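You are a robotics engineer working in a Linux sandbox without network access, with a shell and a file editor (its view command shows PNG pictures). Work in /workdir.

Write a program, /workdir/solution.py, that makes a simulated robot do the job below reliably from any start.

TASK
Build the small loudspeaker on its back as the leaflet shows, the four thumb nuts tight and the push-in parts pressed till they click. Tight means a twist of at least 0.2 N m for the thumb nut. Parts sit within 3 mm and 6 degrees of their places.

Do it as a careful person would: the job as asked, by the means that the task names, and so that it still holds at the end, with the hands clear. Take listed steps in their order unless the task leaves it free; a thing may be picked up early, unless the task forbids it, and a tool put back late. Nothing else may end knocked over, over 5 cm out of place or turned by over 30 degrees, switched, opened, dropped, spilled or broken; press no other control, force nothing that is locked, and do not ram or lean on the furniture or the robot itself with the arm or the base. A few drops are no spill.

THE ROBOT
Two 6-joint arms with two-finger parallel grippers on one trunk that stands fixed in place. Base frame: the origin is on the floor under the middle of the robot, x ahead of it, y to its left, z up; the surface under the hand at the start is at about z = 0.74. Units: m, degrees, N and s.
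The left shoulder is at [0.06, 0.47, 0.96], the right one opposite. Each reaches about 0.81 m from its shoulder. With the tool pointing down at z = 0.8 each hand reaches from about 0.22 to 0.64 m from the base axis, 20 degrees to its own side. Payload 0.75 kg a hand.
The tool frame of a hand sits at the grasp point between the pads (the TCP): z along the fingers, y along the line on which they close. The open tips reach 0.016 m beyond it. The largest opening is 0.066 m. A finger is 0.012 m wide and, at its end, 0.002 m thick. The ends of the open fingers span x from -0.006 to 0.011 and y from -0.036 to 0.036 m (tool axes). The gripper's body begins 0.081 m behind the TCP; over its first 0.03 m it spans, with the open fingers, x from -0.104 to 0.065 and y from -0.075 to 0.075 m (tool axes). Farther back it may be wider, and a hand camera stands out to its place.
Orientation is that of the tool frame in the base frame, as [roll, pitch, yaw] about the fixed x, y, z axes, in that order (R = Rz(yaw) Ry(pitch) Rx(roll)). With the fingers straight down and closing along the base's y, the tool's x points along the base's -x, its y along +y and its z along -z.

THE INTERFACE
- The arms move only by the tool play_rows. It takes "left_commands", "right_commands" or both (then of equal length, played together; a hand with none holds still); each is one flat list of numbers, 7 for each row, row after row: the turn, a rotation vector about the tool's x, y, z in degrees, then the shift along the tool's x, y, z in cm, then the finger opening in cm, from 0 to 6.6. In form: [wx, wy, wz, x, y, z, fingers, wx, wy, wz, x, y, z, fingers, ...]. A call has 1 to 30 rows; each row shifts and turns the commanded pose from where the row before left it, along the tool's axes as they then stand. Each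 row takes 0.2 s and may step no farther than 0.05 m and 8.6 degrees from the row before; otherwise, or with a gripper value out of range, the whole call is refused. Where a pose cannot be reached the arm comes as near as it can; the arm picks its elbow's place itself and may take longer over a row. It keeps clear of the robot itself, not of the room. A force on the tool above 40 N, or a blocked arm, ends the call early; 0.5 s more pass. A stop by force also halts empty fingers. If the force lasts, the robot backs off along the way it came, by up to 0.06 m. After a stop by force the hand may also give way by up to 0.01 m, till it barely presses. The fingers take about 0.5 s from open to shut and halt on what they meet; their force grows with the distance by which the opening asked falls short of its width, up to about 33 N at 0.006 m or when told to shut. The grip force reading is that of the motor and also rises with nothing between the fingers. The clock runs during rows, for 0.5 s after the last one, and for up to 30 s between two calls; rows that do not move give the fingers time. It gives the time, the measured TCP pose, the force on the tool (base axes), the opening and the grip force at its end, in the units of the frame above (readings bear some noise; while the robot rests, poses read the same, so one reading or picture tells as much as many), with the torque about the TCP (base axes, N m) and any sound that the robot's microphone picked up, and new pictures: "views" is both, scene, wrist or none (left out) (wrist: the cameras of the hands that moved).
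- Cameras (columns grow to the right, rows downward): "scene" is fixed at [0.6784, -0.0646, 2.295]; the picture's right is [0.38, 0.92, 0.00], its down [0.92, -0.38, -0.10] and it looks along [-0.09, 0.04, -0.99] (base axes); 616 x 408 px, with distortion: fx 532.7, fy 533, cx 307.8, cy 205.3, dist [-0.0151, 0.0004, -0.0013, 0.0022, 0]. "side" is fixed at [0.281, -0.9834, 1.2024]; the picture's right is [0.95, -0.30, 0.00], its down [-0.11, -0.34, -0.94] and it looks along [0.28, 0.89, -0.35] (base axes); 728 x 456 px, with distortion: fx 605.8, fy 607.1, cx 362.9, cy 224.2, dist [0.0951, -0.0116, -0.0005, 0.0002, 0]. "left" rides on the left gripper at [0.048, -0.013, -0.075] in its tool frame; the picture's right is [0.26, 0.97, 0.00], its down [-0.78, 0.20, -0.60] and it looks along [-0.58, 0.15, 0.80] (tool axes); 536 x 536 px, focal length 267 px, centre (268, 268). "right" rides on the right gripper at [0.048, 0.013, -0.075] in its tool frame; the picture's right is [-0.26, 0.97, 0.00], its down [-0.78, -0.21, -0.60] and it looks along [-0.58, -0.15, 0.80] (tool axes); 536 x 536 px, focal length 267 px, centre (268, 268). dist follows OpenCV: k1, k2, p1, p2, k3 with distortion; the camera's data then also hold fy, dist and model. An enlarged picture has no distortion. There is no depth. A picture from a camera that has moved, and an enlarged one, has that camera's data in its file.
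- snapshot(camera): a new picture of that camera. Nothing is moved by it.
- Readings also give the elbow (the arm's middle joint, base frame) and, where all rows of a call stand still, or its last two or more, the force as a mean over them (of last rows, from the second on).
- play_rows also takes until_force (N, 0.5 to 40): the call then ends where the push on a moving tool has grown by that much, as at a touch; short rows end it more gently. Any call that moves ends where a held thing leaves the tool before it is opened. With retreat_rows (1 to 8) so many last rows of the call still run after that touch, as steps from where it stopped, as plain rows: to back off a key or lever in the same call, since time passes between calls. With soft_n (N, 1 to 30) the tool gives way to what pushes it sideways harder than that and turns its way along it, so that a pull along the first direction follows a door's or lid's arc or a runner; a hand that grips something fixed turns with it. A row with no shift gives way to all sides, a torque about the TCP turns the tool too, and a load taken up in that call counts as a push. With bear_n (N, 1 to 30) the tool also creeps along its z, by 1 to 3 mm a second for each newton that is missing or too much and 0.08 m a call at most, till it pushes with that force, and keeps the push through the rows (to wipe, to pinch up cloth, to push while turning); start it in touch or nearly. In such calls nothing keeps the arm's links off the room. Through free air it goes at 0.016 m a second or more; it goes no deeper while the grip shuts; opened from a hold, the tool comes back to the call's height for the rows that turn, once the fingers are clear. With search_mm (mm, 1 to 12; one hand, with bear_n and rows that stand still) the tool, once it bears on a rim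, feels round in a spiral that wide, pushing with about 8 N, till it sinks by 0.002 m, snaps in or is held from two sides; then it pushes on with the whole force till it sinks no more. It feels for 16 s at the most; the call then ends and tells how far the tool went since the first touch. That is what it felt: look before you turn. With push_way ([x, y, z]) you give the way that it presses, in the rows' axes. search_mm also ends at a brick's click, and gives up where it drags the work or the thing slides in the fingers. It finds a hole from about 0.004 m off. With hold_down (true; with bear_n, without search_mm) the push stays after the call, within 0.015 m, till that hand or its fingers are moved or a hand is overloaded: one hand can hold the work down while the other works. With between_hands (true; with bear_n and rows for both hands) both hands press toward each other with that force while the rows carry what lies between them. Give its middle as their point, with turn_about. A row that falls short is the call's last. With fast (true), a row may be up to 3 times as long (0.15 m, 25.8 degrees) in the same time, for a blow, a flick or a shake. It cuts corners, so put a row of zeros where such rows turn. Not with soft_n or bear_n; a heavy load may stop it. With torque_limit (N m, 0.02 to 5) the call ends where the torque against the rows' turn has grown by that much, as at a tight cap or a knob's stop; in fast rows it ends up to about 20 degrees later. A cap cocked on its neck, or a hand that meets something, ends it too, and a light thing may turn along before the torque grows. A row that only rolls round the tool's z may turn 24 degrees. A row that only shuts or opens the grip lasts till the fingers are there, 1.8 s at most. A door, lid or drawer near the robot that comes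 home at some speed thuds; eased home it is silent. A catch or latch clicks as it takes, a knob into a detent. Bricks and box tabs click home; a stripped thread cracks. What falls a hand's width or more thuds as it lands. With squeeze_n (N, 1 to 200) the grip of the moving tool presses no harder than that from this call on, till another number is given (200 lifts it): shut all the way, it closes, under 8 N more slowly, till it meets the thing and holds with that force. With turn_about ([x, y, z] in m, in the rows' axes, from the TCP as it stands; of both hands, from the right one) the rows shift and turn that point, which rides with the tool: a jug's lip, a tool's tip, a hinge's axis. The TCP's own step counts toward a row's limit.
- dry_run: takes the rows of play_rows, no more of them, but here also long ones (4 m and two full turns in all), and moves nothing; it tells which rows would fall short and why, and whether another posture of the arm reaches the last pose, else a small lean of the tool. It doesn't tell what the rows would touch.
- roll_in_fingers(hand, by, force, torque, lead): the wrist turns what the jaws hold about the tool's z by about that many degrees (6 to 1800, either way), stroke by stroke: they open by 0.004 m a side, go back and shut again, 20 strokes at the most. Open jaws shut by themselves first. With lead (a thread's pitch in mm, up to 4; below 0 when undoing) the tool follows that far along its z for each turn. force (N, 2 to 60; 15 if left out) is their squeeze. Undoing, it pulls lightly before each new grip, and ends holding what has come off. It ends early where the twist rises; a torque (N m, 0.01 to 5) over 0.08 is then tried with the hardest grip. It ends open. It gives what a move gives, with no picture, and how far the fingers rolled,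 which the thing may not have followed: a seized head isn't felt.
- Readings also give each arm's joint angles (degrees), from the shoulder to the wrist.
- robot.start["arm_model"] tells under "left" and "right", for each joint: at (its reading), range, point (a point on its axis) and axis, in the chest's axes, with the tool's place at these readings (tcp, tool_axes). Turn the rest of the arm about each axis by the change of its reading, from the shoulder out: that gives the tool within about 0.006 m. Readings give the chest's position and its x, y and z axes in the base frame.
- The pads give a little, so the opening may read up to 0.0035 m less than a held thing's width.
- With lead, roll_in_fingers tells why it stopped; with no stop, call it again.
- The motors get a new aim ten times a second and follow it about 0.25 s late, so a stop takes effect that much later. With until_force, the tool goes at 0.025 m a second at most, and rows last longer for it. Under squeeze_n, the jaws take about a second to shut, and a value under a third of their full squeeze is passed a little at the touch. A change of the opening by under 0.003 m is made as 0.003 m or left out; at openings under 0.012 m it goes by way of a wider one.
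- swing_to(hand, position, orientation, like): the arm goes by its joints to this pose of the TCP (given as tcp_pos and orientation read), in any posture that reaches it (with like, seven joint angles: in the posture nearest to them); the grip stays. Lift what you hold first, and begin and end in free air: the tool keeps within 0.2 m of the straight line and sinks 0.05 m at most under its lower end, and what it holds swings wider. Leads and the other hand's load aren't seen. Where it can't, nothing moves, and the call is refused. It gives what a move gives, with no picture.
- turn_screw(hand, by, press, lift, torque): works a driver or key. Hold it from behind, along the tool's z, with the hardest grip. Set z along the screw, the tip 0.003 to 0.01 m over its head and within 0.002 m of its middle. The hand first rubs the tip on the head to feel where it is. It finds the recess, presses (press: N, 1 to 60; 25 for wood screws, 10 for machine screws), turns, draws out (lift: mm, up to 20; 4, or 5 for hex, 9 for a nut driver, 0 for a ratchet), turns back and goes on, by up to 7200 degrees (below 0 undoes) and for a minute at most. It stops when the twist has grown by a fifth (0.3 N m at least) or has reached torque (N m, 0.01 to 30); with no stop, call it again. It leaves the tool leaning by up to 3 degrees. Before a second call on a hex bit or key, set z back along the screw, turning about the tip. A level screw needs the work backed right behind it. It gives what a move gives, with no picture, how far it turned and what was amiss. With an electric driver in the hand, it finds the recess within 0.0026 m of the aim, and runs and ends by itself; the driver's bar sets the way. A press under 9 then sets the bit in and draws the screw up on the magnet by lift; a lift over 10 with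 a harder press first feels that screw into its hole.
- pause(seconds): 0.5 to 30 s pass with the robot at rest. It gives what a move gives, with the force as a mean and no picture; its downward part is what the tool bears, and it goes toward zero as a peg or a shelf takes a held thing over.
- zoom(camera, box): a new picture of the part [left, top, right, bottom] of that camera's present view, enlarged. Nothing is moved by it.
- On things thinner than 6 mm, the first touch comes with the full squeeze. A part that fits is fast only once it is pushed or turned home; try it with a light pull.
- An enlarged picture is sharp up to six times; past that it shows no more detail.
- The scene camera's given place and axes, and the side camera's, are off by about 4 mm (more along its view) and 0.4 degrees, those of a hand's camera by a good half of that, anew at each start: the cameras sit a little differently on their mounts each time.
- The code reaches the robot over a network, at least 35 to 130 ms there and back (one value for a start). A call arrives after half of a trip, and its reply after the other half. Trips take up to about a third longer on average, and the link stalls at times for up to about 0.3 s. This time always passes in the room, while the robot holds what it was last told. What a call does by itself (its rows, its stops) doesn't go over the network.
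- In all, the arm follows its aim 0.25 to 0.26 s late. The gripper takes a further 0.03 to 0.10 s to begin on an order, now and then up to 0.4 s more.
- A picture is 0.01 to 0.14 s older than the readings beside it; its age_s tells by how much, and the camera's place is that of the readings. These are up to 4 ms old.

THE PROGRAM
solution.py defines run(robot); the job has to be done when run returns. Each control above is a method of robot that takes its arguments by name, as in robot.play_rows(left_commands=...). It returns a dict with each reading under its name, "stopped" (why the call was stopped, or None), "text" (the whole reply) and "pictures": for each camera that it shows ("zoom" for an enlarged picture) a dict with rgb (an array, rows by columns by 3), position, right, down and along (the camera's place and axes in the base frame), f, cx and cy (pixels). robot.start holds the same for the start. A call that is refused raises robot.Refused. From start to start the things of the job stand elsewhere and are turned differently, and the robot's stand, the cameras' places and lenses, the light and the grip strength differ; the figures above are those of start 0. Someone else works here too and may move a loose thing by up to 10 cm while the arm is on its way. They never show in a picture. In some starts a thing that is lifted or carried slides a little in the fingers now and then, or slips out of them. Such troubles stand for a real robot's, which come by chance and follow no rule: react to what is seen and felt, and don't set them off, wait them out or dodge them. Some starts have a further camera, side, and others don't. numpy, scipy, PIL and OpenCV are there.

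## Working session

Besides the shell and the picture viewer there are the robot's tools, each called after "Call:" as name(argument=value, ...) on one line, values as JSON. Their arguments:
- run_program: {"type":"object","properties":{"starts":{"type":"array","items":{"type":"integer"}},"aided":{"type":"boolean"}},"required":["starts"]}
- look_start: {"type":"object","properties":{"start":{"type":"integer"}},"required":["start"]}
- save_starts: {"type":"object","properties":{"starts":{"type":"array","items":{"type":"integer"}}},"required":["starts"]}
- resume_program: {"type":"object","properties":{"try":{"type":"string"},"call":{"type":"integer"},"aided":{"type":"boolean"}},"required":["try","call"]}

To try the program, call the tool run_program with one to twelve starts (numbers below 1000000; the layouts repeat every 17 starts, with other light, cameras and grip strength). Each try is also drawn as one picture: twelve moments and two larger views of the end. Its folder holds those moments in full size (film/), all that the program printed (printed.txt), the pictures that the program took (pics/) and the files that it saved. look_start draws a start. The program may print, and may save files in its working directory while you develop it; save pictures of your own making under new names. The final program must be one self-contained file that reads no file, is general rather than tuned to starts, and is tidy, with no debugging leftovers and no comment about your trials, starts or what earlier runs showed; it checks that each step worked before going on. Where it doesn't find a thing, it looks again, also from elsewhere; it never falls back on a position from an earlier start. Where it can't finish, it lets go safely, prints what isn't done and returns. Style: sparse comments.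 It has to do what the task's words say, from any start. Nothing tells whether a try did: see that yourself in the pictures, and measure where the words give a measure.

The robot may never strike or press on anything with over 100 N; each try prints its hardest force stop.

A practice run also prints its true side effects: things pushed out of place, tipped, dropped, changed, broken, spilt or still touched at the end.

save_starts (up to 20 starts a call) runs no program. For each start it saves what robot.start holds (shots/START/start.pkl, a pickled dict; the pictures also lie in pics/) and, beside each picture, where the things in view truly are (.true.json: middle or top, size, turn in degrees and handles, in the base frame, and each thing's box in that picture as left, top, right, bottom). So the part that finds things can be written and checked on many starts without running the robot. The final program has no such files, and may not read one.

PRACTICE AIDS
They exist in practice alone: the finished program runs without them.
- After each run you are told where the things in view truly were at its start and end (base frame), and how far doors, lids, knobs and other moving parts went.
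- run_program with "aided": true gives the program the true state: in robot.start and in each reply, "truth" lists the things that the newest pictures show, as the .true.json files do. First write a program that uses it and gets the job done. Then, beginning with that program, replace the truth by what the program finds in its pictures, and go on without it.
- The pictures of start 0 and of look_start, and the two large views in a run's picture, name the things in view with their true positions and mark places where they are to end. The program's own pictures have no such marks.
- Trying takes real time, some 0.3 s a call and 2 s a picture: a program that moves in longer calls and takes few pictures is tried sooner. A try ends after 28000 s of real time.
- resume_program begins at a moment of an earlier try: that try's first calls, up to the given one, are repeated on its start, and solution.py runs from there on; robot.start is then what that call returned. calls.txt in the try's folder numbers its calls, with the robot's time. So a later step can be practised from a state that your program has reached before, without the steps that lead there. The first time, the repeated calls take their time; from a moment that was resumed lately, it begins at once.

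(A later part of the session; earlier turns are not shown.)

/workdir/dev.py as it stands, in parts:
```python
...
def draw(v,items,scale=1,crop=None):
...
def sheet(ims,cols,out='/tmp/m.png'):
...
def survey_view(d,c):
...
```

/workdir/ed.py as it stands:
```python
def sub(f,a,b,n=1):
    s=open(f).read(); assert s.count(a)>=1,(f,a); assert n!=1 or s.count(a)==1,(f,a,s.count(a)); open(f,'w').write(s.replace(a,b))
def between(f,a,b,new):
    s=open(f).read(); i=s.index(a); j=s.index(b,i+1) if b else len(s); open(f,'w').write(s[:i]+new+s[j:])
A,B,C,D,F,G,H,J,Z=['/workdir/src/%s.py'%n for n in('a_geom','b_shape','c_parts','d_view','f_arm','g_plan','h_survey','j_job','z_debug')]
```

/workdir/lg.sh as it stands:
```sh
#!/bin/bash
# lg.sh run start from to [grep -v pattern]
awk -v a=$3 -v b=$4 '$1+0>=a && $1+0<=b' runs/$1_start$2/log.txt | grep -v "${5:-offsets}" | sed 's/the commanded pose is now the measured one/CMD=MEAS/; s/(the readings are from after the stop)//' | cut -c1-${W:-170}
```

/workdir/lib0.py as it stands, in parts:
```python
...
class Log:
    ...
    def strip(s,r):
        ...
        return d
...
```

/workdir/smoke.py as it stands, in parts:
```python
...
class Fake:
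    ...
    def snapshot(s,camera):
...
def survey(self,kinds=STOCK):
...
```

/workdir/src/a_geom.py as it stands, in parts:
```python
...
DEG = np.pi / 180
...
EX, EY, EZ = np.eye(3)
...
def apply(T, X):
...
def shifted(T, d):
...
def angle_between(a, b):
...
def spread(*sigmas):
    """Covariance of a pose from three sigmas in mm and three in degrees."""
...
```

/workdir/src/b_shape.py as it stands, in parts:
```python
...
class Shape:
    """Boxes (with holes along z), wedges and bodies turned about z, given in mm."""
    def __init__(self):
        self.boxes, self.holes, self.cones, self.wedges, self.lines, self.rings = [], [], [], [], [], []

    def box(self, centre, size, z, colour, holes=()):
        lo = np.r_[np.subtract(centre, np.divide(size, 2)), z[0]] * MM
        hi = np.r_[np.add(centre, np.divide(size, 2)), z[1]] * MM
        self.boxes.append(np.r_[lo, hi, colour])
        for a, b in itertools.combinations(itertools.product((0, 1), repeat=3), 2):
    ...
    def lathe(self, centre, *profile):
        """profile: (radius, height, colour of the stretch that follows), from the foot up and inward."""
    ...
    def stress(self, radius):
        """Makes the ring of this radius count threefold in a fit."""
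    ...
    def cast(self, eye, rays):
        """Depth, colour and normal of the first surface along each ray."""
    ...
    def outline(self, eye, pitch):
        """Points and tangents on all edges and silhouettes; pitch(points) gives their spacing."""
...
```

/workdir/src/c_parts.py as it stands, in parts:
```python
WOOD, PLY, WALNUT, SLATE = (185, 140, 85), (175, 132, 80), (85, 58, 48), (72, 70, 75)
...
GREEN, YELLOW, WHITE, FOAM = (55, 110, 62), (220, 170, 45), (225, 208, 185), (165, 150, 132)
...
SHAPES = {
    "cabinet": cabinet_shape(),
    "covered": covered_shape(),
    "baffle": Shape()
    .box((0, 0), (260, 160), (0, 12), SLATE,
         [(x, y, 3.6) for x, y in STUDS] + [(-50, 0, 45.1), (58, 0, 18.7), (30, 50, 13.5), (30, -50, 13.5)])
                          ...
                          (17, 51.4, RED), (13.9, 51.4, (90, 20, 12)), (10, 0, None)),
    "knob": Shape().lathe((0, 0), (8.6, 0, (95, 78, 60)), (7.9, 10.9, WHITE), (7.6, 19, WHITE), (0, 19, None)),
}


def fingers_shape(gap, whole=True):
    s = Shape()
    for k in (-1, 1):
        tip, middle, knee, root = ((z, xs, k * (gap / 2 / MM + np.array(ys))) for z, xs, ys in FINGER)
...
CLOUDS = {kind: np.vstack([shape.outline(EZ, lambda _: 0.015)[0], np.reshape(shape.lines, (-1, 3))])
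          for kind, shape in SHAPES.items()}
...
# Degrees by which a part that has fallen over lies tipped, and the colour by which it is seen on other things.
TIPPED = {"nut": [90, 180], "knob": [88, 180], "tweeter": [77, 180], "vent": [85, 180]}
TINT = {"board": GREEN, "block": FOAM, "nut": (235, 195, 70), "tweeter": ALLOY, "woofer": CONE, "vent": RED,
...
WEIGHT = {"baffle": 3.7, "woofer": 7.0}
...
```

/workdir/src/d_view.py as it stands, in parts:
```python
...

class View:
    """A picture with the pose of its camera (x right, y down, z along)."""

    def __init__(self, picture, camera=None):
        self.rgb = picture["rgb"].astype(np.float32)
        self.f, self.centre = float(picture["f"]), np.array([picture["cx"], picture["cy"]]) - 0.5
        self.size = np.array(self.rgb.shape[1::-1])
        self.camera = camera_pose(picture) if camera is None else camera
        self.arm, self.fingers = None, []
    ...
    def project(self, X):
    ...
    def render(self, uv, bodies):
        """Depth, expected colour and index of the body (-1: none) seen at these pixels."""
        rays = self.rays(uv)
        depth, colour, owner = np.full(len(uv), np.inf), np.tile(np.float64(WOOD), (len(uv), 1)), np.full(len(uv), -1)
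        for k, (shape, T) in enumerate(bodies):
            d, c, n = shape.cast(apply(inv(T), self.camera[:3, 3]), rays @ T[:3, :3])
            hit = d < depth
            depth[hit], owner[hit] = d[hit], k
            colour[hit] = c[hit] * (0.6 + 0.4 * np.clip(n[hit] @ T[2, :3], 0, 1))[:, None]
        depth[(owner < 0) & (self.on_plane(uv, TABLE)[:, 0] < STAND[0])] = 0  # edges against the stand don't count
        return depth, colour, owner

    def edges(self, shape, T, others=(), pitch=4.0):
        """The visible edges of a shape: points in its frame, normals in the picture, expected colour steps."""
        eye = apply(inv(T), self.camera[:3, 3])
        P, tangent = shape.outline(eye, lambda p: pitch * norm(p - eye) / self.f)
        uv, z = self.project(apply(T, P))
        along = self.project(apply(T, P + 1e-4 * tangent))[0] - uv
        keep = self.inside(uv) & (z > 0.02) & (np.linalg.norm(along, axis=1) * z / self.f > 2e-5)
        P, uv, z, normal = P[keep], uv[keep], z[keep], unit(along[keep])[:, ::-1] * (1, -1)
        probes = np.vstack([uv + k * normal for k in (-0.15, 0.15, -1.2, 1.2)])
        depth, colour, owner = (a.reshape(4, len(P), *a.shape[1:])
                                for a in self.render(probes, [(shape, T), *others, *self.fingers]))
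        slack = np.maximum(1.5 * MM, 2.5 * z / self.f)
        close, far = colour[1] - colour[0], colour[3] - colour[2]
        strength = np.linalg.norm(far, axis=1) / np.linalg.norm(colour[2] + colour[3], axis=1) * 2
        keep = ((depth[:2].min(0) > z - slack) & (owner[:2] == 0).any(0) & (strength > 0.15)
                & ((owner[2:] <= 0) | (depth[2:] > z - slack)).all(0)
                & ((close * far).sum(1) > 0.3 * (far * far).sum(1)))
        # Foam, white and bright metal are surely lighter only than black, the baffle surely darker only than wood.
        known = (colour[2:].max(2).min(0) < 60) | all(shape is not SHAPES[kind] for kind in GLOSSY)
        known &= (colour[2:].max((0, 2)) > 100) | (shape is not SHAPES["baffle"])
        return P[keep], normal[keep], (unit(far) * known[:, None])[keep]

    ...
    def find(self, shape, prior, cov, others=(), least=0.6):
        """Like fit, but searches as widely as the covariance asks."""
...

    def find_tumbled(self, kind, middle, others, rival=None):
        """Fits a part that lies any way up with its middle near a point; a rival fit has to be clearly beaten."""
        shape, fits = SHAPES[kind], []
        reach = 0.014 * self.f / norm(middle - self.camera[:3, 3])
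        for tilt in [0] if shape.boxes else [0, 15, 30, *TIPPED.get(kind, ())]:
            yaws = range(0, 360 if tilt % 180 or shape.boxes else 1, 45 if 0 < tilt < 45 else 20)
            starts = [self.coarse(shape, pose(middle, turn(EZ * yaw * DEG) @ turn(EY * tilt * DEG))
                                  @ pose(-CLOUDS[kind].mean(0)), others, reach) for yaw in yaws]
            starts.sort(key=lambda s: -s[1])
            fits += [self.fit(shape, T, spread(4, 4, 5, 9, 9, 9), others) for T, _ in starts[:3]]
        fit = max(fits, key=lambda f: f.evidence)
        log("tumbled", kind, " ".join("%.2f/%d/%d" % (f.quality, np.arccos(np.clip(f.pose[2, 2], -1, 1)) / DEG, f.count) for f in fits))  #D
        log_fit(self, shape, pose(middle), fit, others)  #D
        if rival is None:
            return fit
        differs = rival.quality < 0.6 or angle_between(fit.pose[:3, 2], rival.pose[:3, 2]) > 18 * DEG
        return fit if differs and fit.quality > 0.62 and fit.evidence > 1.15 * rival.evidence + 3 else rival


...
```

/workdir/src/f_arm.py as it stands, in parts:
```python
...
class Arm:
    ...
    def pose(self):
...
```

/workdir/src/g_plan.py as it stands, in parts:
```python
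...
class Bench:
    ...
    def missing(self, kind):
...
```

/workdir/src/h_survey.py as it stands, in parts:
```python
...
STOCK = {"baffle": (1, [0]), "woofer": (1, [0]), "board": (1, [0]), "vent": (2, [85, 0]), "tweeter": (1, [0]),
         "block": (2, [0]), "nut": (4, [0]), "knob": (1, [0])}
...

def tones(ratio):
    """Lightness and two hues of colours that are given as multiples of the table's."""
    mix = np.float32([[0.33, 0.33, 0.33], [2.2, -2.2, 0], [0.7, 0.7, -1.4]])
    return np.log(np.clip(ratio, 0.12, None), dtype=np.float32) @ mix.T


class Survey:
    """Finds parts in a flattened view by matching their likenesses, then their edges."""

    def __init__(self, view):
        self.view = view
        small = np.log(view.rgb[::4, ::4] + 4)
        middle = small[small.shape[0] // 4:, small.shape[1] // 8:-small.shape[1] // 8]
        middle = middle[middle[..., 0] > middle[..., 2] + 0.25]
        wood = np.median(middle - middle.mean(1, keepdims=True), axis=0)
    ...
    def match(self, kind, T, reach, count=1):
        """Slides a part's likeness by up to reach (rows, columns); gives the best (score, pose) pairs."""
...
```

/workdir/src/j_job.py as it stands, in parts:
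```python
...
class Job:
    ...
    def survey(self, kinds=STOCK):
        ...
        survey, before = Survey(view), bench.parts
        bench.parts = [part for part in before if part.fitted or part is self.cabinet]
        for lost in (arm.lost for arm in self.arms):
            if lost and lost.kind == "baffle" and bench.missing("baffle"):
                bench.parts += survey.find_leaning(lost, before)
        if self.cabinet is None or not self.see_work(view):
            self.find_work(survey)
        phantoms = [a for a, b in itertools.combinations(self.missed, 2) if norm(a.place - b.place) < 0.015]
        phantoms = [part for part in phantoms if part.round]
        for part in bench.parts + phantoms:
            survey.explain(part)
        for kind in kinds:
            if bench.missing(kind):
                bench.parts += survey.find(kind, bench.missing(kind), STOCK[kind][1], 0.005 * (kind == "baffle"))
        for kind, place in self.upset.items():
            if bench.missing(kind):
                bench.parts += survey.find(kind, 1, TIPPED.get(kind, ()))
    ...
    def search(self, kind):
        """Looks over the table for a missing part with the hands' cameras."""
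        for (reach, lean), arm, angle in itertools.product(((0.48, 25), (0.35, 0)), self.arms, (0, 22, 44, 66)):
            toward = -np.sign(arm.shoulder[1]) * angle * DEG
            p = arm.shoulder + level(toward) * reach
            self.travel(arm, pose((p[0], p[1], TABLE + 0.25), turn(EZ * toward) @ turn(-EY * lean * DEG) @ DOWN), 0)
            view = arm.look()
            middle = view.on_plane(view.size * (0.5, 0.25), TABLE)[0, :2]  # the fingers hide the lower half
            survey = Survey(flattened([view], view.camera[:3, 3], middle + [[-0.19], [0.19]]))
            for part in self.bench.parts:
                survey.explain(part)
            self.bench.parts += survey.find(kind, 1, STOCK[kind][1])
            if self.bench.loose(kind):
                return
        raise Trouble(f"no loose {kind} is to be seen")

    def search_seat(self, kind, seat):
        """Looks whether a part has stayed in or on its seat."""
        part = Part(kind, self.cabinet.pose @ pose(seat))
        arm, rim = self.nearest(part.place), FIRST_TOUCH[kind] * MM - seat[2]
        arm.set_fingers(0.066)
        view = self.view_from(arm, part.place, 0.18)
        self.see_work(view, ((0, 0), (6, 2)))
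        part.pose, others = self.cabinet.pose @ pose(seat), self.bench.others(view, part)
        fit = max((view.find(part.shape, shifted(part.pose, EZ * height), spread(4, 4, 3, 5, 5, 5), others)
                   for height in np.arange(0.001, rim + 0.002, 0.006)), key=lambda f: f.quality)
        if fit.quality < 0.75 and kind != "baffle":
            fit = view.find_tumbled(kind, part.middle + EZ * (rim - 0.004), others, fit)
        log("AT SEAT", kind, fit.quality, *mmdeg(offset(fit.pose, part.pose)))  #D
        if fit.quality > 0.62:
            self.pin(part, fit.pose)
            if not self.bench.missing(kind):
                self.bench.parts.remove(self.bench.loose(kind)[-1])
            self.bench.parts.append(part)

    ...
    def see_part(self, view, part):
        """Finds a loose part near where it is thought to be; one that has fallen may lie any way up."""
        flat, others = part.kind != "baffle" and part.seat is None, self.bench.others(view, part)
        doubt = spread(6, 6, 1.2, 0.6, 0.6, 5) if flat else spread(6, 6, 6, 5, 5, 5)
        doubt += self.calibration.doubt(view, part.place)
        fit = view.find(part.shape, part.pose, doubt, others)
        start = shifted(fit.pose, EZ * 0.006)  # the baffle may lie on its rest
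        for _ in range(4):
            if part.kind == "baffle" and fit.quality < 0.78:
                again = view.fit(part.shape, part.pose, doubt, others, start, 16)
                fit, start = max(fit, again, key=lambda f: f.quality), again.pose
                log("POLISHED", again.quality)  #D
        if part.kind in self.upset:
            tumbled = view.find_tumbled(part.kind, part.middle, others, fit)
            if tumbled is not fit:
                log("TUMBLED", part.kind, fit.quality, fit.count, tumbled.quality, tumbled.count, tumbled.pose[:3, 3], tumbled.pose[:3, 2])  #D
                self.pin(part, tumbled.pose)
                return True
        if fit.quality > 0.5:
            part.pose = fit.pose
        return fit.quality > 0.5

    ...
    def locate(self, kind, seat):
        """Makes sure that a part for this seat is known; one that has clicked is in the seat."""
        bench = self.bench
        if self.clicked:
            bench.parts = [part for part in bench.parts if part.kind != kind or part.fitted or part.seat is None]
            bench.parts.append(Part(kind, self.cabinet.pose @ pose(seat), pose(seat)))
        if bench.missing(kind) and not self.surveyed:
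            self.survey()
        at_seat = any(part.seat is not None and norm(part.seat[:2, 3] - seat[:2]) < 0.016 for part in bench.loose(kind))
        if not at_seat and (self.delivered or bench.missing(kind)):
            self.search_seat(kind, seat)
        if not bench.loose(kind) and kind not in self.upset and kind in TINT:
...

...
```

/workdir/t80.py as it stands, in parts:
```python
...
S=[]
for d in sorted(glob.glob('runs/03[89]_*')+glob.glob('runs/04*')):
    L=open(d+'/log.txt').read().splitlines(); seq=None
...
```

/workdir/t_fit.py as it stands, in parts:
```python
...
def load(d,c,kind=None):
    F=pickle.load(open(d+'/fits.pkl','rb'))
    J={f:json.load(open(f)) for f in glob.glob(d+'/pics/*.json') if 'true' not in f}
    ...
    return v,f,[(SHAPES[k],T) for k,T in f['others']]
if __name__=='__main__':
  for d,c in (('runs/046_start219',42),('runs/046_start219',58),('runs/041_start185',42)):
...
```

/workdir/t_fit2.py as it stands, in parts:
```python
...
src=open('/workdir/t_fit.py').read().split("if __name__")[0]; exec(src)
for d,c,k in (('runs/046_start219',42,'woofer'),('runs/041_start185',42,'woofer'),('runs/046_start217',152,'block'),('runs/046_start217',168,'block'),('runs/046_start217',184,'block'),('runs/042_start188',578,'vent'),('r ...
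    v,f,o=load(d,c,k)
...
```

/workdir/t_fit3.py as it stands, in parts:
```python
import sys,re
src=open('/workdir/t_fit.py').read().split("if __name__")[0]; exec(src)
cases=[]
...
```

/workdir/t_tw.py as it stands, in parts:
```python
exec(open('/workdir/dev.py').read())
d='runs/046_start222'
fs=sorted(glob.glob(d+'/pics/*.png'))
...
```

```bash
cd /workdir && cp -r src src_old13 && cat > p11.py <<'E'
from ed import *
sub(B,"""self.lines, self.rings = [], [], [], [], [], []
""","""self.lines, self.rings = [], [], [], [], [], []
        self.lying = None  # how it looks on its side, if that differs

    def at(self, T):
        return self.lying if self.lying and abs(T[2, 2]) < 0.7 else self
""")
sub(C,"""(7.6, 19, WHITE), (0, 19, None)),
}
""","""(7.6, 19, WHITE), (0, 19, None)),
}
# The tweeter's flange mirrors the table, and so shows its wall only when it lies tipped.
SHAPES["tweeter"].lying = Shape().lathe(
    (0, 0), (18.2, 0, (80, 68, 54)), (18.2, 21.5, (135, 115, 90)), (24.7, 21.5, (135, 115, 90)),
    (24.7, 31.5, (145, 110, 68)), (10.75, 27.3, (42, 38, 32)), (0, 29, None)).stress(10.75)
""")
sub(C,'"tweeter": [77, 180]','"tweeter": [73, 180]')
sub(D,"d, c, n = shape.cast(","d, c, n = shape.at(T).cast(")
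sub(D,"P, tangent = shape.outline(eye,","P, tangent = shape.at(T).outline(eye,")
sub(J,"""        if part.kind in self.upset:
            tumbled""","""        if flat and 0.25 < fit.quality < 0.75:  # the fit may have caught on a neighbouring edge
            doubt += spread(0, 0, 3.5, 1, 1, 0)
            starts = [shifted(fit.pose, 0.004 * way) for way in (EX, EY, EZ, -EX, -EY, -EZ)]
            fit = max(fit, *(view.fit(part.shape, part.pose, doubt, others, T, 4) for T in starts),
                      key=lambda f: f.quality)
            log("RESTARTED", fit.quality)  #D
        if part.kind in self.upset:
            tumbled""")
E
python3 p11.py && cat > t_tw2.py <<'E'
src=open('/workdir/t_fit.py').read().split("if __name__")[0]; exec(src)
log=print
v,f=survey_view('runs/046_start222',469)
s=Survey(v); t=time.time()
P=s.find('tweeter',1,TIPPED['tweeter']); print(time.time()-t)
ims=[]
for p in P: ims.append(draw(v,[(p.shape,p.pose,[])],3,400))
for d,c in (('runs/046_start217',492),('runs/040_start167',439),('runs/040_start167',443),('runs/040_start167',448)):
    v,f,o=load(d,c,'tweeter')
    r=v.find_tumbled('tweeter',apply(f['prior'],CLOUDS['tweeter'].mean(0)),o)
    print(d,c,f['quality'],r.quality,r.count,r.pose[:3,2])
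    ims.append(draw(v,[(SHAPES['tweeter'],r.pose,o)],3,400))
sheet(ims,5)
E
python3 t_tw2.py | cut -c1-220; grep -h "TUMBLED tweeter\|FALLEN tweeter\|found tweeter.*\] \[.*0\.[1-5].*\] " runs/0[34]*/log.txt | grep -v " 1\. *\]" | head -20
```

```text
cand tweeter [0.51 0.16] [np.float64(1.31), np.float64(0.74)]
cand tweeter [0.4  0.29] [np.float64(0.77), np.float64(0.58)]
cand tweeter [0.4  0.26] [np.float64(0.76), np.float64(0.58)]
cand tweeter [0.38 0.31] [np.float64(0.64)]
cand tweeter [0.38 0.24] [np.float64(0.62)]
found tweeter [0.51 0.16 0.76] [-0.91  0.29  0.29] 1.31
2.2463157176971436
tumbled tweeter 0.80/4/250 0.84/5/240 0.60/13/230 0.62/13/230 0.49/22/240 0.50/21/242 0.46/21/255 0.63/72/230 0.63/73/235 0.68/72/239 0.49/177/247
fit 0 tweeter q 0.84 n 240 [-1.5 1.7 -26.3] [2.4 5.1 -89.7]
runs/046_start217 492 0.5241195105352278 0.844554771916975 240 [ 0.03 -0.08  1.  ]
tumbled tweeter 0.86/0/238 0.64/15/232 0.66/14/229 0.89/3/238 0.39/29/257 0.60/16/237 0.46/22/255 0.68/77/233 0.69/77/238 0.43/70/227 0.47/174/220
fit 1 tweeter q 0.89 n 238 [-2.7 1.4 -25.6] [1.2 4.3 -89.7]
runs/040_start167 439 0.4353580295789148 0.89372309004942 238 [ 0.03 -0.06  1.  ]
tumbled tweeter 0.70/3/212 0.69/15/207 0.90/2/221 0.70/11/215 0.74/26/234 0.59/23/237 0.89/36/269 0.41/66/230 0.52/60/230 0.45/64/232 0.54/177/297
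fit 2 tweeter q 0.89 n 269 [5.1 -14.8 -19.8] [-34.3 22.2 88.5]
runs/040_start167 443 0.7053140096618358 0.8884758364312267 269 [-0.14  0.58  0.8 ]
tumbled tweeter 0.75/3/232 0.69/15/231 0.68/15/228 0.69/3/234 0.47/27/251 0.39/31/263 0.49/23/256 0.70/78/240 0.67/78/240 0.46/74/233 0.41/176/198
fit 3 tweeter q 0.75 n 232 [-1.6 -0.1 -28.7] [-0.3 3.0 -0.0]
runs/040_start167 448 0.46914886732828004 0.7511848667402843 232 [0.05 0.01 1.  ]
616 TUMBLED tweeter 0.85 133 0.829 193 [0.59  0.467 0.746] [-0.554 -0.317  0.77 ]
411 TUMBLED tweeter 0.746 130 0.77 183 [0.549 0.232 0.741] [ 0.021 -0.588  0.808]
415 TUMBLED tweeter 0.436 176 0.818 137 [0.552 0.216 0.738] [-0.002 -0.052  0.999]
582 TUMBLED tweeter 0.773 128 0.829 170 [0.474 0.174 0.741] [-0.134 -0.483  0.865]
646 FALLEN tweeter 0.076 0.937 [ 0.253 -0.005  0.85 ] [0.276 0.012 0.827] [-0.378 -0.435  0.817]
710 FALLEN tweeter 0.198 0.916 [ 0.3  -0.01  0.85] [ 0.311 -0.017  0.825] [0.11  0.368 0.923]
715 TUMBLED tweeter 0.442 162 0.846 161 [ 0.324 -0.01   0.819] [-0.302  0.125  0.945]
626 TUMBLED tweeter 0.713 129 0.773 176 [0.559 0.298 0.74 ] [-0.304  0.436  0.847]
663 TUMBLED tweeter 0.705 129 0.743 179 [0.56  0.298 0.741] [-0.325  0.453  0.83 ]
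668 TUMBLED tweeter 0.428 177 0.742 164 [0.552 0.31  0.738] [ 0.008 -0.032  0.999]
506 TUMBLED tweeter 0.721 137 0.755 164 [0.455 0.414 0.737] [-0.281 -0.309  0.909]
510 TUMBLED tweeter 0.545 173 0.757 161 [0.45  0.404 0.738] [-0.061  0.044  0.997]
435 TUMBLED tweeter 0.773 207 0.841 252 [0.525 0.23  0.743] [-0.485  0.305  0.819]
439 TUMBLED tweeter 0.435 233 0.894 238 [0.51  0.239 0.739] [ 0.035 -0.06   0.998]
443 TUMBLED tweeter 0.705 207 0.888 269 [0.516 0.223 0.745] [-0.135  0.583  0.801]
448 TUMBLED tweeter 0.469 255 0.751 232 [0.51  0.238 0.737] [0.053 0.005 0.999]
488 FALLEN tweeter 0.261 0.973 [0.348 0.062 0.851] [0.353 0.056 0.827] [-0.343 -0.243  0.907]
488 FALLEN tweeter 0.071 0.477 [0.318 0.037 0.851] [0.319 0.046 0.83 ] [0.453 0.017 0.891]
488 FALLEN tweeter 0.071 0.46 [0.361 0.024 0.851] [0.333 0.051 0.845] [ 0.791 -0.598  0.129]
492 TUMBLED tweeter 0.524 240 0.845 240 [0.343 0.051 0.824] [ 0.03  -0.084  0.996]
```

View /tmp/m.png

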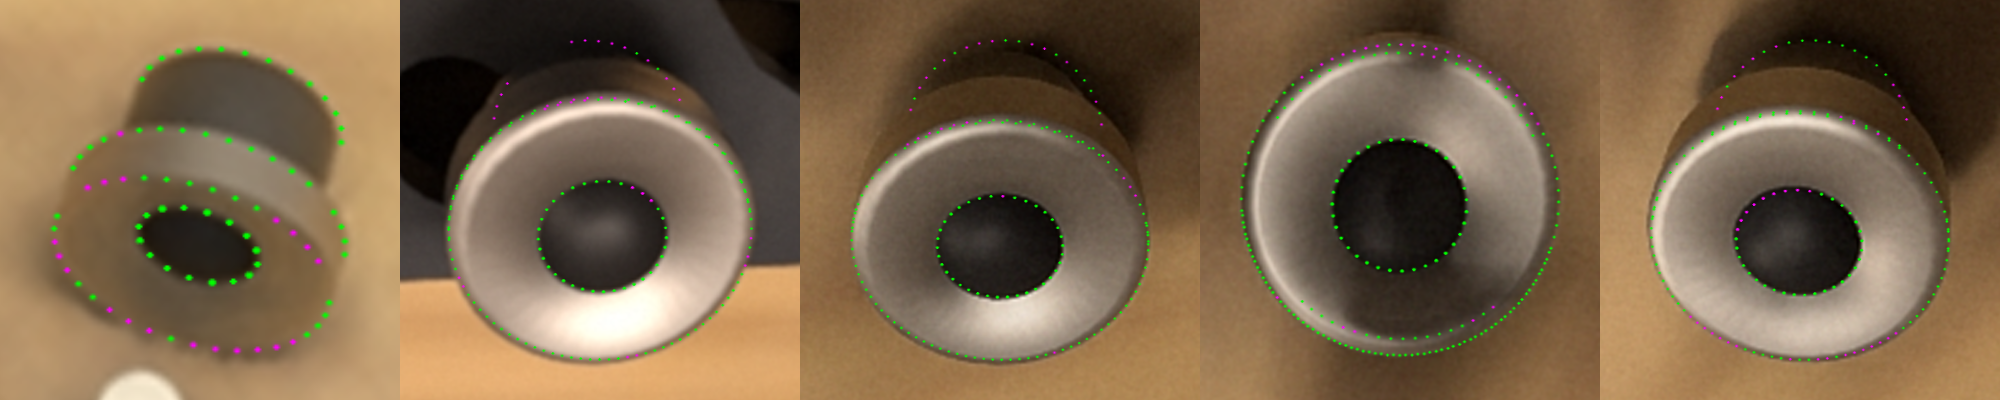

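```bash
cd /workdir && grep -B1 "AT SEAT block" runs/0[34]*/log.txt | grep -v "^--" | sed 's/runs.//; s/.log.txt//' | cut -c1-110 | tail -30; cat > p12.py <<'E'
from ed import *
sub(J,"""            if tumbled is not fit:
""","""            level_enough = flat and fit.quality > 0.7 and angle_between(tumbled.pose[:3, 2], fit.pose[:3, 2]) < 55 * DEG
            if tumbled is not fit and not level_enough:
""")
sub(J,"phantoms = [part for part in phantoms if part.round]","phantoms = [part for part in phantoms if part.round and part.kind not in WEIGHT]")
sub(J,"if not at_seat and (self.delivered or bench.missing(kind)):","if not at_seat and (self.delivered or kind in self.upset and bench.missing(kind)):")
sub(J,"self.bench.parts += survey.find(kind, 1, STOCK[kind][1])","self.bench.parts += survey.find(kind, 1, STOCK[kind][1]) or survey.find(kind, 1, tipped)")
sub(J,'''with the hands' cameras."""
''','''with the hands' cameras."""
        tipped = TIPPED.get(kind, ()) if kind in self.upset else ()
''')
E
python3 p12.py; grep -n "def angle_between" -A4 src/a_geom.py; cat build.py; cat patch.py
```

```text
033_start90-250 fit 115 block q 0.79 n 85 [-1.2 -3.4 -0.6] [-0.3 2.2 2.1]
033_start90:250 AT SEAT block 0.826 [1.1 -5.5 2.6] [-3.2 -1.2 1.6]
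033_start90-298 fit 143 block q 0.95 n 85 [4.4 -7.3 -2.4] [-0.0 -1.2 1.5]
033_start90:298 AT SEAT block 0.953 [4.7 -7.6 3.3] [-0.2 -1.2 1.4]
033_start96-184 fit 77 block q 0.79 n 86 [-2.0 -3.5 0.3] [-1.9 4.6 0.1]
033_start96:184 AT SEAT block 0.913 [1.3 -5.0 2.5] [-2.9 -0.4 0.6]
034_start94-136 fit 64 block q 0.91 n 54 [-2.0 -2.4 -3.2] [-3.2 1.1 -0.1]
034_start94:136 AT SEAT block 0.907 [-2.0 -2.4 3.8] [-3.2 1.1 -0.1]
037_start130-221 fit 80 block q 0.93 n 60 [-2.9 2.0 -4.2] [1.4 3.5 1.2]
037_start130:221 AT SEAT block 0.933 [-2.9 2.0 2.8] [1.4 3.5 1.2]
037_start131-285 fit 57 block q 0.93 n 58 [-2.7 3.0 -3.1] [2.8 1.3 0.6]
037_start131:285 AT SEAT block 0.931 [-1.5 1.5 1.1] [1.1 -0.3 0.5]
037_start132-319 fit 89 block q 0.69 n 43 [-6.6 8.8 -20.0] [2.3 8.0 179.2]
037_start132:319 AT SEAT block 0.72 [-6.7 5.6 8.5] [-5.6 0.1 -0.3]
037_start132-339 fit 96 block q 0.81 n 56 [-6.7 5.3 0.8] [-6.1 1.0 -0.6]
037_start132:339 AT SEAT block 0.811 [-6.7 5.3 7.8] [-6.1 1.0 -0.6]
039_start155-194 fit 53 block q 0.93 n 80 [-2.5 1.8 -0.5] [3.2 6.9 0.8]
039_start155:194 AT SEAT block 0.925 [-2.5 1.8 6.5] [3.2 6.9 0.8]
039_start162-133 fit 63 block q 0.93 n 82 [-1.6 -2.2 -0.6] [0.2 -0.6 -0.2]
039_start162:133 AT SEAT block 0.949 [1.0 -2.2 3.5] [-1.0 -5.4 -0.3]
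046_start219-145 fit 39 block q 0.9 n 55 [-6.8 6.1 2.0] [-6.3 -3.9 0.2]
046_start219:145 AT SEAT block 0.897 [-6.8 6.1 9.0] [-6.3 -3.9 0.2]
046_start219-164 fit 44 block q 0.92 n 54 [-6.7 6.0 1.9] [-6.4 -4.1 0.7]
046_start219:164 AT SEAT block 0.915 [-6.7 6.0 8.9] [-6.4 -4.1 0.7]
046_start219-183 fit 49 block q 0.98 n 55 [-6.4 7.1 3.1] [-4.4 -5.1 0.3]
046_start219:183 AT SEAT block 0.981 [-6.4 7.1 10.1] [-4.4 -5.1 0.3]
046_start219-205 fit 54 block q 0.93 n 69 [-6.2 5.5 1.5] [-7.6 -4.8 0.5]
046_start219:205 AT SEAT block 0.929 [-6.2 5.5 8.5] [-7.6 -4.8 0.5]
046_start219-229 fit 59 block q 0.91 n 64 [-6.3 5.7 1.6] [-7.4 -4.7 0.6]
046_start219:229 AT SEAT block 0.906 [-6.3 5.7 8.6] [-7.4 -4.7 0.6]
86:def angle_between(a, b):
87-    return float(np.arccos(np.clip(unit(a) @ unit(b), -1, 1)))
88-
89-
90-def turn_onto(a, b):
"""build.py [dev patch file] [ck=path]: makes solution.py; with no argument, the final one."""
import sys,glob,re,base64
args=sys.argv[1:]
src=''.join(open(f).read() for f in sorted(glob.glob('/workdir/src/[a-y]_*.py')))
if args:
    src+=open('/workdir/src/z_debug.py').read()
    ck=[a[3:] for a in args if a.startswith('ck=')]
    src+='\nRESUME=%r\n'%((int(re.findall(r'ck_(\d+)',ck[0])[0]),base64.b64encode(open(ck[0],'rb').read())) if ck else None,)
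    for a in args:
        if not a.startswith('ck='): src+='\n'+open(a).read()
else: src=''.join(l for l in src.splitlines(True) if not l.rstrip().endswith('#D'))
open('/workdir/solution.py','w').write(src); compile(src,'solution.py','exec'); print(len(src.splitlines()),'lines')
cat: patch.py: No such file or directory
```

```bash
cd /workdir && cat > t_ph.py <<'E'
import re
src=open('/workdir/t_fit.py').read().split("if __name__")[0]; exec(src)
def presence(v,shape,T,others,cloud):
    box=v.project(apply(T,cloud))[0]
    low,high=np.maximum(box.min(0)-30,0),np.minimum(box.max(0)+30,v.size-1)
    uv=np.int32(np.stack(np.meshgrid(*np.linspace(low,high,40).T),-1).reshape(-1,2))
    with_it,without=(tones(v.render(uv,[*b,*others,*v.fingers])[1]/WOOD)[:,1:] for b in ([(shape,T)],[]))
    seen=tones((v.rgb[uv[:,1],uv[:,0]]+4)/WOOD)[:,1:]-without
    change=with_it-without
    return ((seen-seen.mean(0))*change).sum()/(((change-change.mean(0))*change).sum()+1e-6)
ims=[]
for d in sorted(glob.glob('runs/03[3-9]*')+glob.glob('runs/04*')):
    if not os.path.exists(d+'/log.txt'): continue
    for l in open(d+'/log.txt'):
        m=re.match(r'(\d+) AT SEAT (\w+) ([\d.]+)',l)
        if m and float(m[3])>0.55:
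            c,k=int(m[1]),m[2]
            try: v,f,o=load(d,c,k)
            except Exception as e: continue
            F=[g for g in pickle.load(open(d+'/fits.pkl','rb')) if g['call']==c and g['kind']==k]
            g=min(F,key=lambda g:abs(g['quality']-float(m[3])))
            r=presence(v,SHAPES[k],g['pose'],o,CLOUDS[k])
            print(d[5:],l.strip(),'presence %.2f'%r)
            if k=='block':
                im=draw(v,[(SHAPES[k],g['pose'],o)],2,240); cv2.putText(im,'%s %d %.2f'%(d[-3:],c,r),(3,15),0,.5,(0,255,255)); ims.append(im)
sheet(ims,6)
E
python3 t_ph.py | cut -c1-120
```

```text
033_start87 373 AT SEAT nut 0.902 [1.5 0.7 3.8] [2.4 -1.2 0.0] presence 0.57
033_start90 206 AT SEAT block 0.955 [3.1 -5.1 5.1] [-0.0 -1.1 0.3] presence 0.86
033_start90 250 AT SEAT block 0.826 [1.1 -5.5 2.6] [-3.2 -1.2 1.6] presence 0.89
033_start90 298 AT SEAT block 0.953 [4.7 -7.6 3.3] [-0.2 -1.2 1.4] presence 0.90
033_start96 184 AT SEAT block 0.913 [1.3 -5.0 2.5] [-2.9 -0.4 0.6] presence 0.89
033_start96 455 AT SEAT nut 0.983 [-1.1 1.1 6.4] [-0.2 2.0 -0.0] presence 0.66
033_start98 318 AT SEAT nut 0.821 [-1.1 -1.1 5.9] [-1.9 0.6 0.0] presence 0.55
034_start106 316 AT SEAT nut 0.921 [-0.5 -0.2 4.1] [-1.9 -0.1 0.0] presence 0.56
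034_start107 383 AT SEAT nut 0.9 [-1.2 0.1 5.0] [-0.4 1.0 -0.0] presence 0.54
034_start109 297 AT SEAT nut 0.949 [0.3 -0.2 6.3] [-3.0 0.9 -0.0] presence 0.60
034_start110 296 AT SEAT nut 0.971 [-0.6 0.1 6.3] [-0.7 1.9 0.0] presence 0.56
034_start117 368 AT SEAT nut 1.0 [1.6 0.4 3.4] [-4.2 -1.6 0.0] presence 0.63
034_start117 510 AT SEAT nut 0.964 [0.8 0.7 1.8] [-0.6 -0.1 -0.0] presence 0.60
034_start117 607 AT SEAT nut 0.944 [0.8 0.5 0.0] [-1.3 -0.6 0.0] presence 0.65
034_start94 136 AT SEAT block 0.907 [-2.0 -2.4 3.8] [-3.2 1.1 -0.1] presence 0.83
036_start115 600 AT SEAT tweeter 0.562 [-0.5 -2.0 -0.1] [2.5 -1.1 -0.0] presence 0.93
037_start130 221 AT SEAT block 0.933 [-2.9 2.0 2.8] [1.4 3.5 1.2] presence 0.83
037_start131 285 AT SEAT block 0.931 [-1.5 1.5 1.1] [1.1 -0.3 0.5] presence 0.63
037_start132 319 AT SEAT block 0.72 [-6.7 5.6 8.5] [-5.6 0.1 -0.3] presence 0.14
037_start132 339 AT SEAT block 0.811 [-6.7 5.3 7.8] [-6.1 1.0 -0.6] presence 0.14
037_start140 545 AT SEAT nut 0.7 [5.4 0.9 11.8] [79.2 -79.8 -59.0] presence 0.04
039_start155 194 AT SEAT block 0.925 [-2.5 1.8 6.5] [3.2 6.9 0.8] presence 0.64
039_start162 133 AT SEAT block 0.949 [1.0 -2.2 3.5] [-1.0 -5.4 -0.3] presence 0.81
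039_start162 487 AT SEAT tweeter 0.937 [0.1 4.7 18.5] [2.2 44.8 -171.3] presence 0.24
042_start191 406 AT SEAT nut 0.98 [0.5 1.3 1.9] [0.8 1.1 0.0] presence 0.64
042_start194 331 AT SEAT nut 0.941 [-1.1 -0.9 3.9] [0.5 1.7 -0.0] presence 0.66
044_start207 595 AT SEAT nut 0.981 [-0.8 0.8 0.2] [1.4 1.8 -0.0] presence 0.55
044_start207 713 AT SEAT nut 1.0 [-0.1 0.5 -0.5] [0.4 0.3 0.0] presence 0.59
044_start209 610 AT SEAT nut 1.0 [-1.6 -0.4 2.3] [2.9 0.1 0.2] presence 0.60
044_start209 730 AT SEAT nut 1.0 [-1.2 0.8 0.3] [1.0 1.1 0.0] presence 0.56
044_start209 856 AT SEAT nut 0.962 [-1.4 -0.5 2.4] [2.5 -1.1 -0.1] presence 0.60
044_start213 578 AT SEAT nut 1.0 [-1.3 1.4 1.5] [1.3 2.3 -0.0] presence 0.52
044_start214 456 AT SEAT nut 0.98 [-0.1 -0.6 0.6] [-1.0 1.2 -0.0] presence 0.51
044_start214 581 AT SEAT nut 0.961 [-0.4 -0.7 0.7] [0.1 2.1 -0.0] presence 0.57
044_start214 706 AT SEAT nut 1.0 [-0.1 -0.2 0.9] [-0.0 1.0 -0.0] presence 0.59
046_start219 145 AT SEAT block 0.897 [-6.8 6.1 9.0] [-6.3 -3.9 0.2] presence -0.12
046_start219 164 AT SEAT block 0.915 [-6.7 6.0 8.9] [-6.4 -4.1 0.7] presence -0.09
046_start219 183 AT SEAT block 0.981 [-6.4 7.1 10.1] [-4.4 -5.1 0.3] presence -0.11
046_start219 205 AT SEAT block 0.929 [-6.2 5.5 8.5] [-7.6 -4.8 0.5] presence -0.11
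046_start219 229 AT SEAT block 0.906 [-6.3 5.7 8.6] [-7.4 -4.7 0.6] presence -0.10
```

View /tmp/m.png

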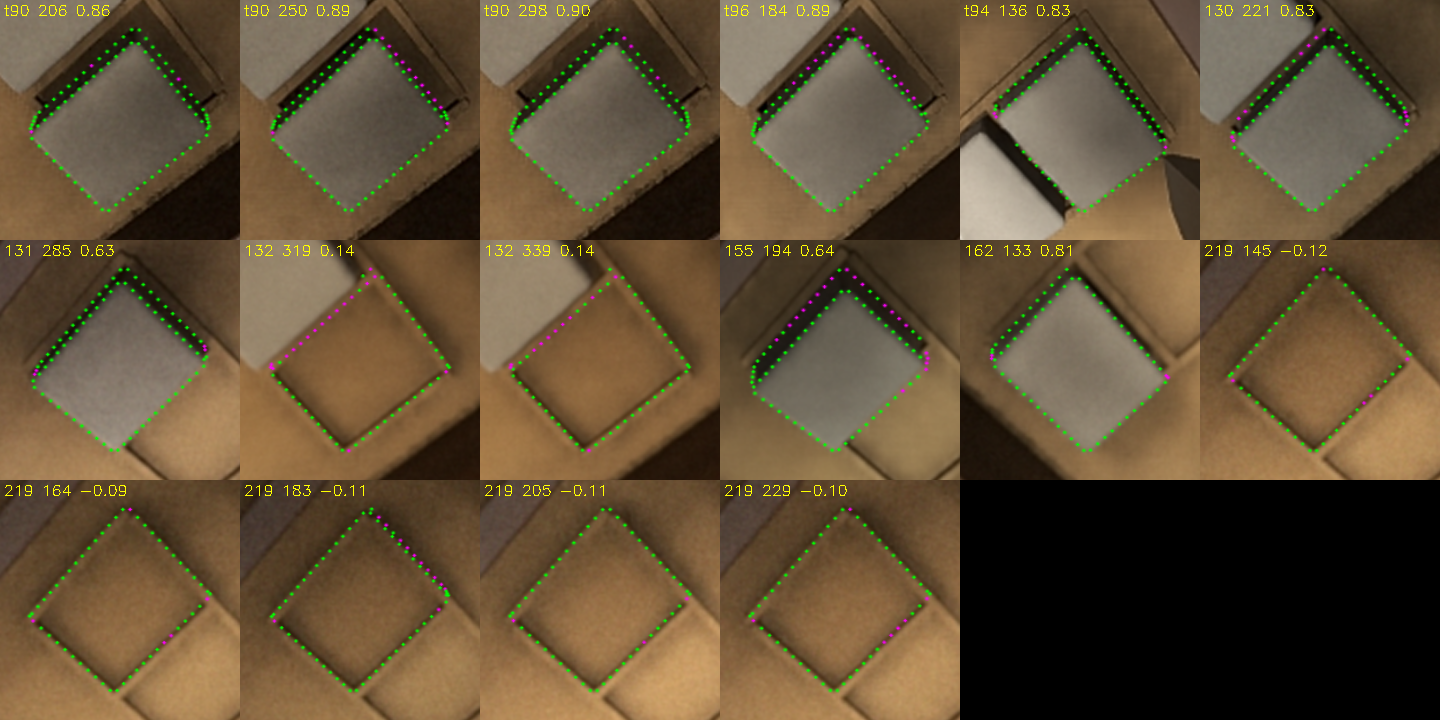

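```bash
cd /workdir && cat > p13.py <<'E'
from ed import *
sub(D,'''    def find_tumbled(self''','''    def shows_hue(self, kind, T, others):
        """Whether the hue changes where a part is thought to be, as it would if the part were there."""
        box = self.project(apply(T, CLOUDS[kind]))[0]
        low, high = np.clip([box.min(0) - 30, box.max(0) + 30], 0, self.size - 1)
        uv = np.int32(np.stack(np.meshgrid(*np.linspace(low, high, 40).T), -1).reshape(-1, 2))
        present, absent = (tones(self.render(uv, [*bodies, *others, *self.fingers])[1] / WOOD)[:, 1:]
                           for bodies in ([(SHAPES[kind], T)], []))
        seen, change = tones((self.rgb[uv[:, 1], uv[:, 0]] + 4) / WOOD)[:, 1:] - absent, present - absent
        return ((seen - seen.mean(0)) * change).sum() > 0.3 * ((change - change.mean(0)) * change).sum()

    def find_tumbled(self''')
s=open(H).read(); i=s.index('def tones(ratio)'); j=s.index('class Survey:'); t=s[i:j]; open(H,'w').write(s[:i]+s[j:])
sub(D,'class View:',t+'class View:')
sub(J,'''        if fit.quality > 0.62:
            self.pin''','''        if fit.quality > 0.62 and (kind not in ("block", "nut") or view.shows_hue(kind, fit.pose, others)):
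            self.pin''')
E
python3 p13.py && python3 - <<'E'
src=open('/workdir/t_fit.py').read().split("if __name__")[0]; exec(src)
for d,c,k in (('runs/046_start219',145,'block'),('runs/039_start155',194,'block'),('runs/042_start191',406,'nut')):
    v,f,o=load(d,c,k); F=[g for g in pickle.load(open(d+'/fits.pkl','rb')) if g['call']==c and g['kind']==k]
    print(v.shows_hue(k,max(F,key=lambda g:g['quality'])['pose'],o))
E
cat x0.py; python3 build.py x0.py ck=runs/046_start222/ck_449.pkl
```

```text
False
True
True

2245 lines
```

Call:
resume_program(try="046_start222", call=449, aided=true)

```text
start 222: the program ran to its end; ended at 859 s after 12 calls; force stops 0; side effects: none; picture: runs/047_start222/film.png
truly, at the start (base frame, m): speaker cabinet middle [0.416, -0.154, 0.785], turned -174.0 degrees; damping block middle [0.647, -0.074, 0.752], turned -49.0 degrees; damping block middle [0.563, 0.009, 0.752], turned -76.0 degrees; speaker baffle middle [0.765, -0.413, 0.763], turned 154.0 degrees; crossover board middle [0.661, 0.114, 0.752], turned 125.0 degrees; thumb nut middle [0.59, -0.541, 0.747], turned 21.0 degrees; thumb nut middle [0.437, -0.358, 0.747], turned -43.0 degrees; thumb nut middle [0.399, -0.308, 0.747], turned 98.0 degrees; thumb nut middle [0.314, -0.357, 0.747], turned 64.0 degrees; woofer middle [0.362, 0.126, 0.775], turned -42.0 degrees; tweeter middle [0.526, 0.151, 0.756], turned -110.0 degrees; bass vent middle [0.505, 0.489, 0.755], turned -136.0 degrees; bass vent middle [0.5, 0.239, 0.755], turned 34.0 degrees; level knob middle [0.403, 0.015, 0.749], turned 5.0 degrees
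truly, at the end (base frame, m): speaker cabinet middle [0.296, 0.02, 0.785], turned 92.0 degrees; damping block middle [0.274, -0.029, 0.765], turned -88.0 degrees; damping block middle [0.322, -0.028, 0.762], turned 92.0 degrees; speaker baffle middle [0.296, 0.02, 0.824], turned 92.0 degrees; crossover board middle [0.294, 0.092, 0.769], turned 91.0 degrees; thumb nut middle [0.357, 0.136, 0.831], turned -73.0 degrees; thumb nut middle [0.235, -0.095, 0.831], turned -127.0 degrees; thumb nut middle [0.363, -0.092, 0.831], turned -30.0 degrees; thumb nut middle [0.229, 0.133, 0.831], turned -126.0 degrees; woofer middle [0.374, 0.275, 0.775], turned -42.0 degrees; tweeter middle [0.501, 0.159, 0.762], turned -111.0 degrees; bass vent middle [0.505, 0.489, 0.755], turned -136.0 degrees; bass vent middle [0.5, 0.239, 0.755], turned 34.0 degrees; level knob middle [0.459, 0.173, 0.749], turned 24.0 degrees
 overhead_view(self.robot, self.calibration.scene), self.bench
                  ~~~~~~~~~~~~~^^^^^^^^^^^^^^^^^^^^^^^^^^^^^^^^^^^^
  File "solution.py", line 1303, in overhead_view
    whole = View(robot.start["pictures"]["scene"])
                 ~~~~~~~~~~~~~~~~~~~~~~~^^^^^^^^^
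KeyError: 'scene'

troubles 1 cpu 1
```

```bash
cd /workdir && W=150 ./lg.sh 046 222 125 175 "offsets\|rise\| call \|cand \|found [vnkwt]\|swing\|descend" | tail -42; grep -h -A1 "SEATED block" runs/04[0-6]*/log.txt | grep "TRUTH block" | awk '{print $6,$8}' | sort | uniq -c
```

```text
157 MISS block [2.5 2.2 125.1] [0.2 -0.3 -0.3]
157 TRUTH block [0.328, -0.025, 0.898] 92.0 1 [0.885, 0.91]
159 fit 46 block q 0.8 n 185 [0.2 -0.2 0.3] [-0.4 0.1 0.1]
159 hold block [ 2.5  0.1 24.6] [ 0.007 -0.004 -1.   ]
159 fit 47 cabinet q 0.91 n 400 [0.0 -0.0 0.0] [-0.0 -0.2 0.0]
159 MISS block [0.7 -0.5 -0.1] [0.2 0.2 -0.3]
159 TRUTH block [0.326, -0.027, 0.773] 92.0 0 [0.761, 0.785]
161 fit 48 block q 0.77 n 187 [0.2 -0.2 0.3] [-0.5 0.1 0.1]
161 hold block [ 2.6  0.2 24.6] [ 0.006 -0.006 -1.   ]
161 fit 49 cabinet q 0.81 n 403 [0.1 0.0 -0.4] [-0.1 0.3 0.0]
161 MISS block [-0.6 -0.9 0.3] [0.0 -0.4 0.1]
161 TRUTH block [0.325, -0.027, 0.773] 92.0 0 [0.761, 0.785]
163 fit 50 block q 0.77 n 178 [0.7 -0.3 -2.9] [-0.4 -1.5 0.1]
163 hold block [ 3.1  0.2 27.8] [-0.02  -0.006 -1.   ]
163 fit 51 cabinet q 0.83 n 427 [-0.5 0.2 -0.1] [-0.0 0.3 0.0]
163 MISS block [0.4 0.4 -4.2] [0.2 -1.6 0.0]
163 TRUTH block [0.325, -0.026, 0.768] 92.0 1 [0.755, 0.781]
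165 fit 52 block q 0.78 n 176 [0.7 -0.2 -3.0] [-0.4 -1.7 0.1]
165 hold block [ 3.2  0.2 27.9] [-0.024 -0.005 -1.   ]
165 fit 53 cabinet q 0.93 n 422 [0.1 -0.2 0.9] [-0.0 -0.5 -0.1]
165 MISS block [1.5 0.8 -1.1] [0.0 0.4 0.1]
165 TRUTH block [0.326, -0.026, 0.772] 92.0 0 [0.76, 0.784]
167 fit 54 block q 0.78 n 179 [0.7 -0.2 -3.1] [-0.4 -1.7 0.1]
167 hold block [ 3.1  0.2 28. ] [-0.025 -0.006 -1.   ]
167 fit 55 cabinet q 0.82 n 384 [-0.1 -0.0 -0.3] [-0.1 0.3 -0.1]
167 MISS block [-0.7 -1.0 0.7] [-0.0 -0.7 0.2]
167 TRUTH block [0.324, -0.028, 0.773] 92.0 0 [0.761, 0.785]
168 FED block 0.127 limit 2.0
169 FED block -0.165 limit 2.0
170 fit 56 block q 0.79 n 177 [0.5 -0.2 -3.0] [-0.3 -1.0 -0.0]
170 hold block [ 2.9  0.1 27.9] [-0.012 -0.003 -1.   ]
170 fit 57 cabinet q 0.86 n 408 [-0.1 -0.1 -0.3] [-0.0 0.3 -0.0]
170 MISS block [-0.5 -0.9 0.2] [0.4 -0.2 0.1]
170 TRUTH block [0.324, -0.028, 0.762] 92.0 1 [0.75, 0.774]
173 fit 58 cabinet q 0.8 n 480 [-0.4 -0.2 -0.0] [-0.0 -0.1 -0.0]
173 FLAT 0.871
173 fit 59 block q 0.87 n 142 [-0.3 -0.6 -0.3] [0.0 -0.0 0.2]
173 SEATED block 0.871 [-0.4 -0.6 -0.3] [0.0 -0.0 0.2] []
173 TRUTH block [0.324, -0.027, 0.762] 92.0 0 [0.75, 0.774]
173 TRUTH cabinet [0.3, 0.022, 0.785] 92.0 0 [0.74, 0.831]
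173 CHECKPOINT block
173 RELAY block right tilt -41.0 pen 0.0 [ 0.646 -0.073  0.74 ] [0. 0. 1.] [ 0.485 -0.185  0.74 ] [ 0. -0.  1.]
    114 0.762] 0
```

```bash
cd /workdir && cat > xr.py <<'E'
_overhead=overhead_view
def overhead_view(robot,correction):
    if 'scene' not in robot.start['pictures']: robot.start['pictures']['scene']=robot.snapshot(camera='scene')['pictures']['scene']
    return _overhead(robot,correction)
E
python3 build.py xr.py ck=runs/046_start222/ck_449.pkl
```

```text
2248 lines
```

Call:
resume_program(try="046_start222", call=449, aided=true)

```text
start 222: the program ran to its end; ended at 1057 s after 154 calls; force stops 0; side effects: none; picture: runs/048_start222/film.png
truly, at the start (base frame, m): speaker cabinet middle [0.416, -0.154, 0.785], turned -174.0 degrees; damping block middle [0.647, -0.074, 0.752], turned -49.0 degrees; damping block middle [0.563, 0.009, 0.752], turned -76.0 degrees; speaker baffle middle [0.765, -0.413, 0.763], turned 154.0 degrees; crossover board middle [0.661, 0.114, 0.752], turned 125.0 degrees; thumb nut middle [0.59, -0.541, 0.747], turned 21.0 degrees; thumb nut middle [0.437, -0.358, 0.747], turned -43.0 degrees; thumb nut middle [0.399, -0.308, 0.747], turned 98.0 degrees; thumb nut middle [0.314, -0.357, 0.747], turned 64.0 degrees; woofer middle [0.362, 0.126, 0.775], turned -42.0 degrees; tweeter middle [0.526, 0.151, 0.756], turned -110.0 degrees; bass vent middle [0.505, 0.489, 0.755], turned -136.0 degrees; bass vent middle [0.5, 0.239, 0.755], turned 34.0 degrees; level knob middle [0.403, 0.015, 0.749], turned 5.0 degrees
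truly, at the end (base frame, m): speaker cabinet middle [0.296, 0.021, 0.785], turned 92.0 degrees; speaker baffle middle [0.296, 0.02, 0.824], turned 92.0 degrees; crossover board middle [0.294, 0.092, 0.769], turned 91.0 degrees; thumb nut middle [0.357, 0.136, 0.831], turned -73.0 degrees; thumb nut middle [0.235, -0.095, 0.831], turned -127.0 degrees; thumb nut middle [0.363, -0.092, 0.831], turned -30.0 degrees; thumb nut middle [0.229, 0.133, 0.831], turned -126.0 degrees; woofer middle [0.297, -0.03, 0.815], turned 141.0 degrees; tweeter middle [0.294, 0.078, 0.818], turned 86.0 degrees; bass vent middle [0.245, 0.049, 0.808], turned 18.0 degrees; bass vent middle [0.345, 0.052, 0.808], turned -64.0 degrees; level knob middle [0.293, 0.128, 0.836], turned 66.0 degrees
troubles 0 cpu 12
```

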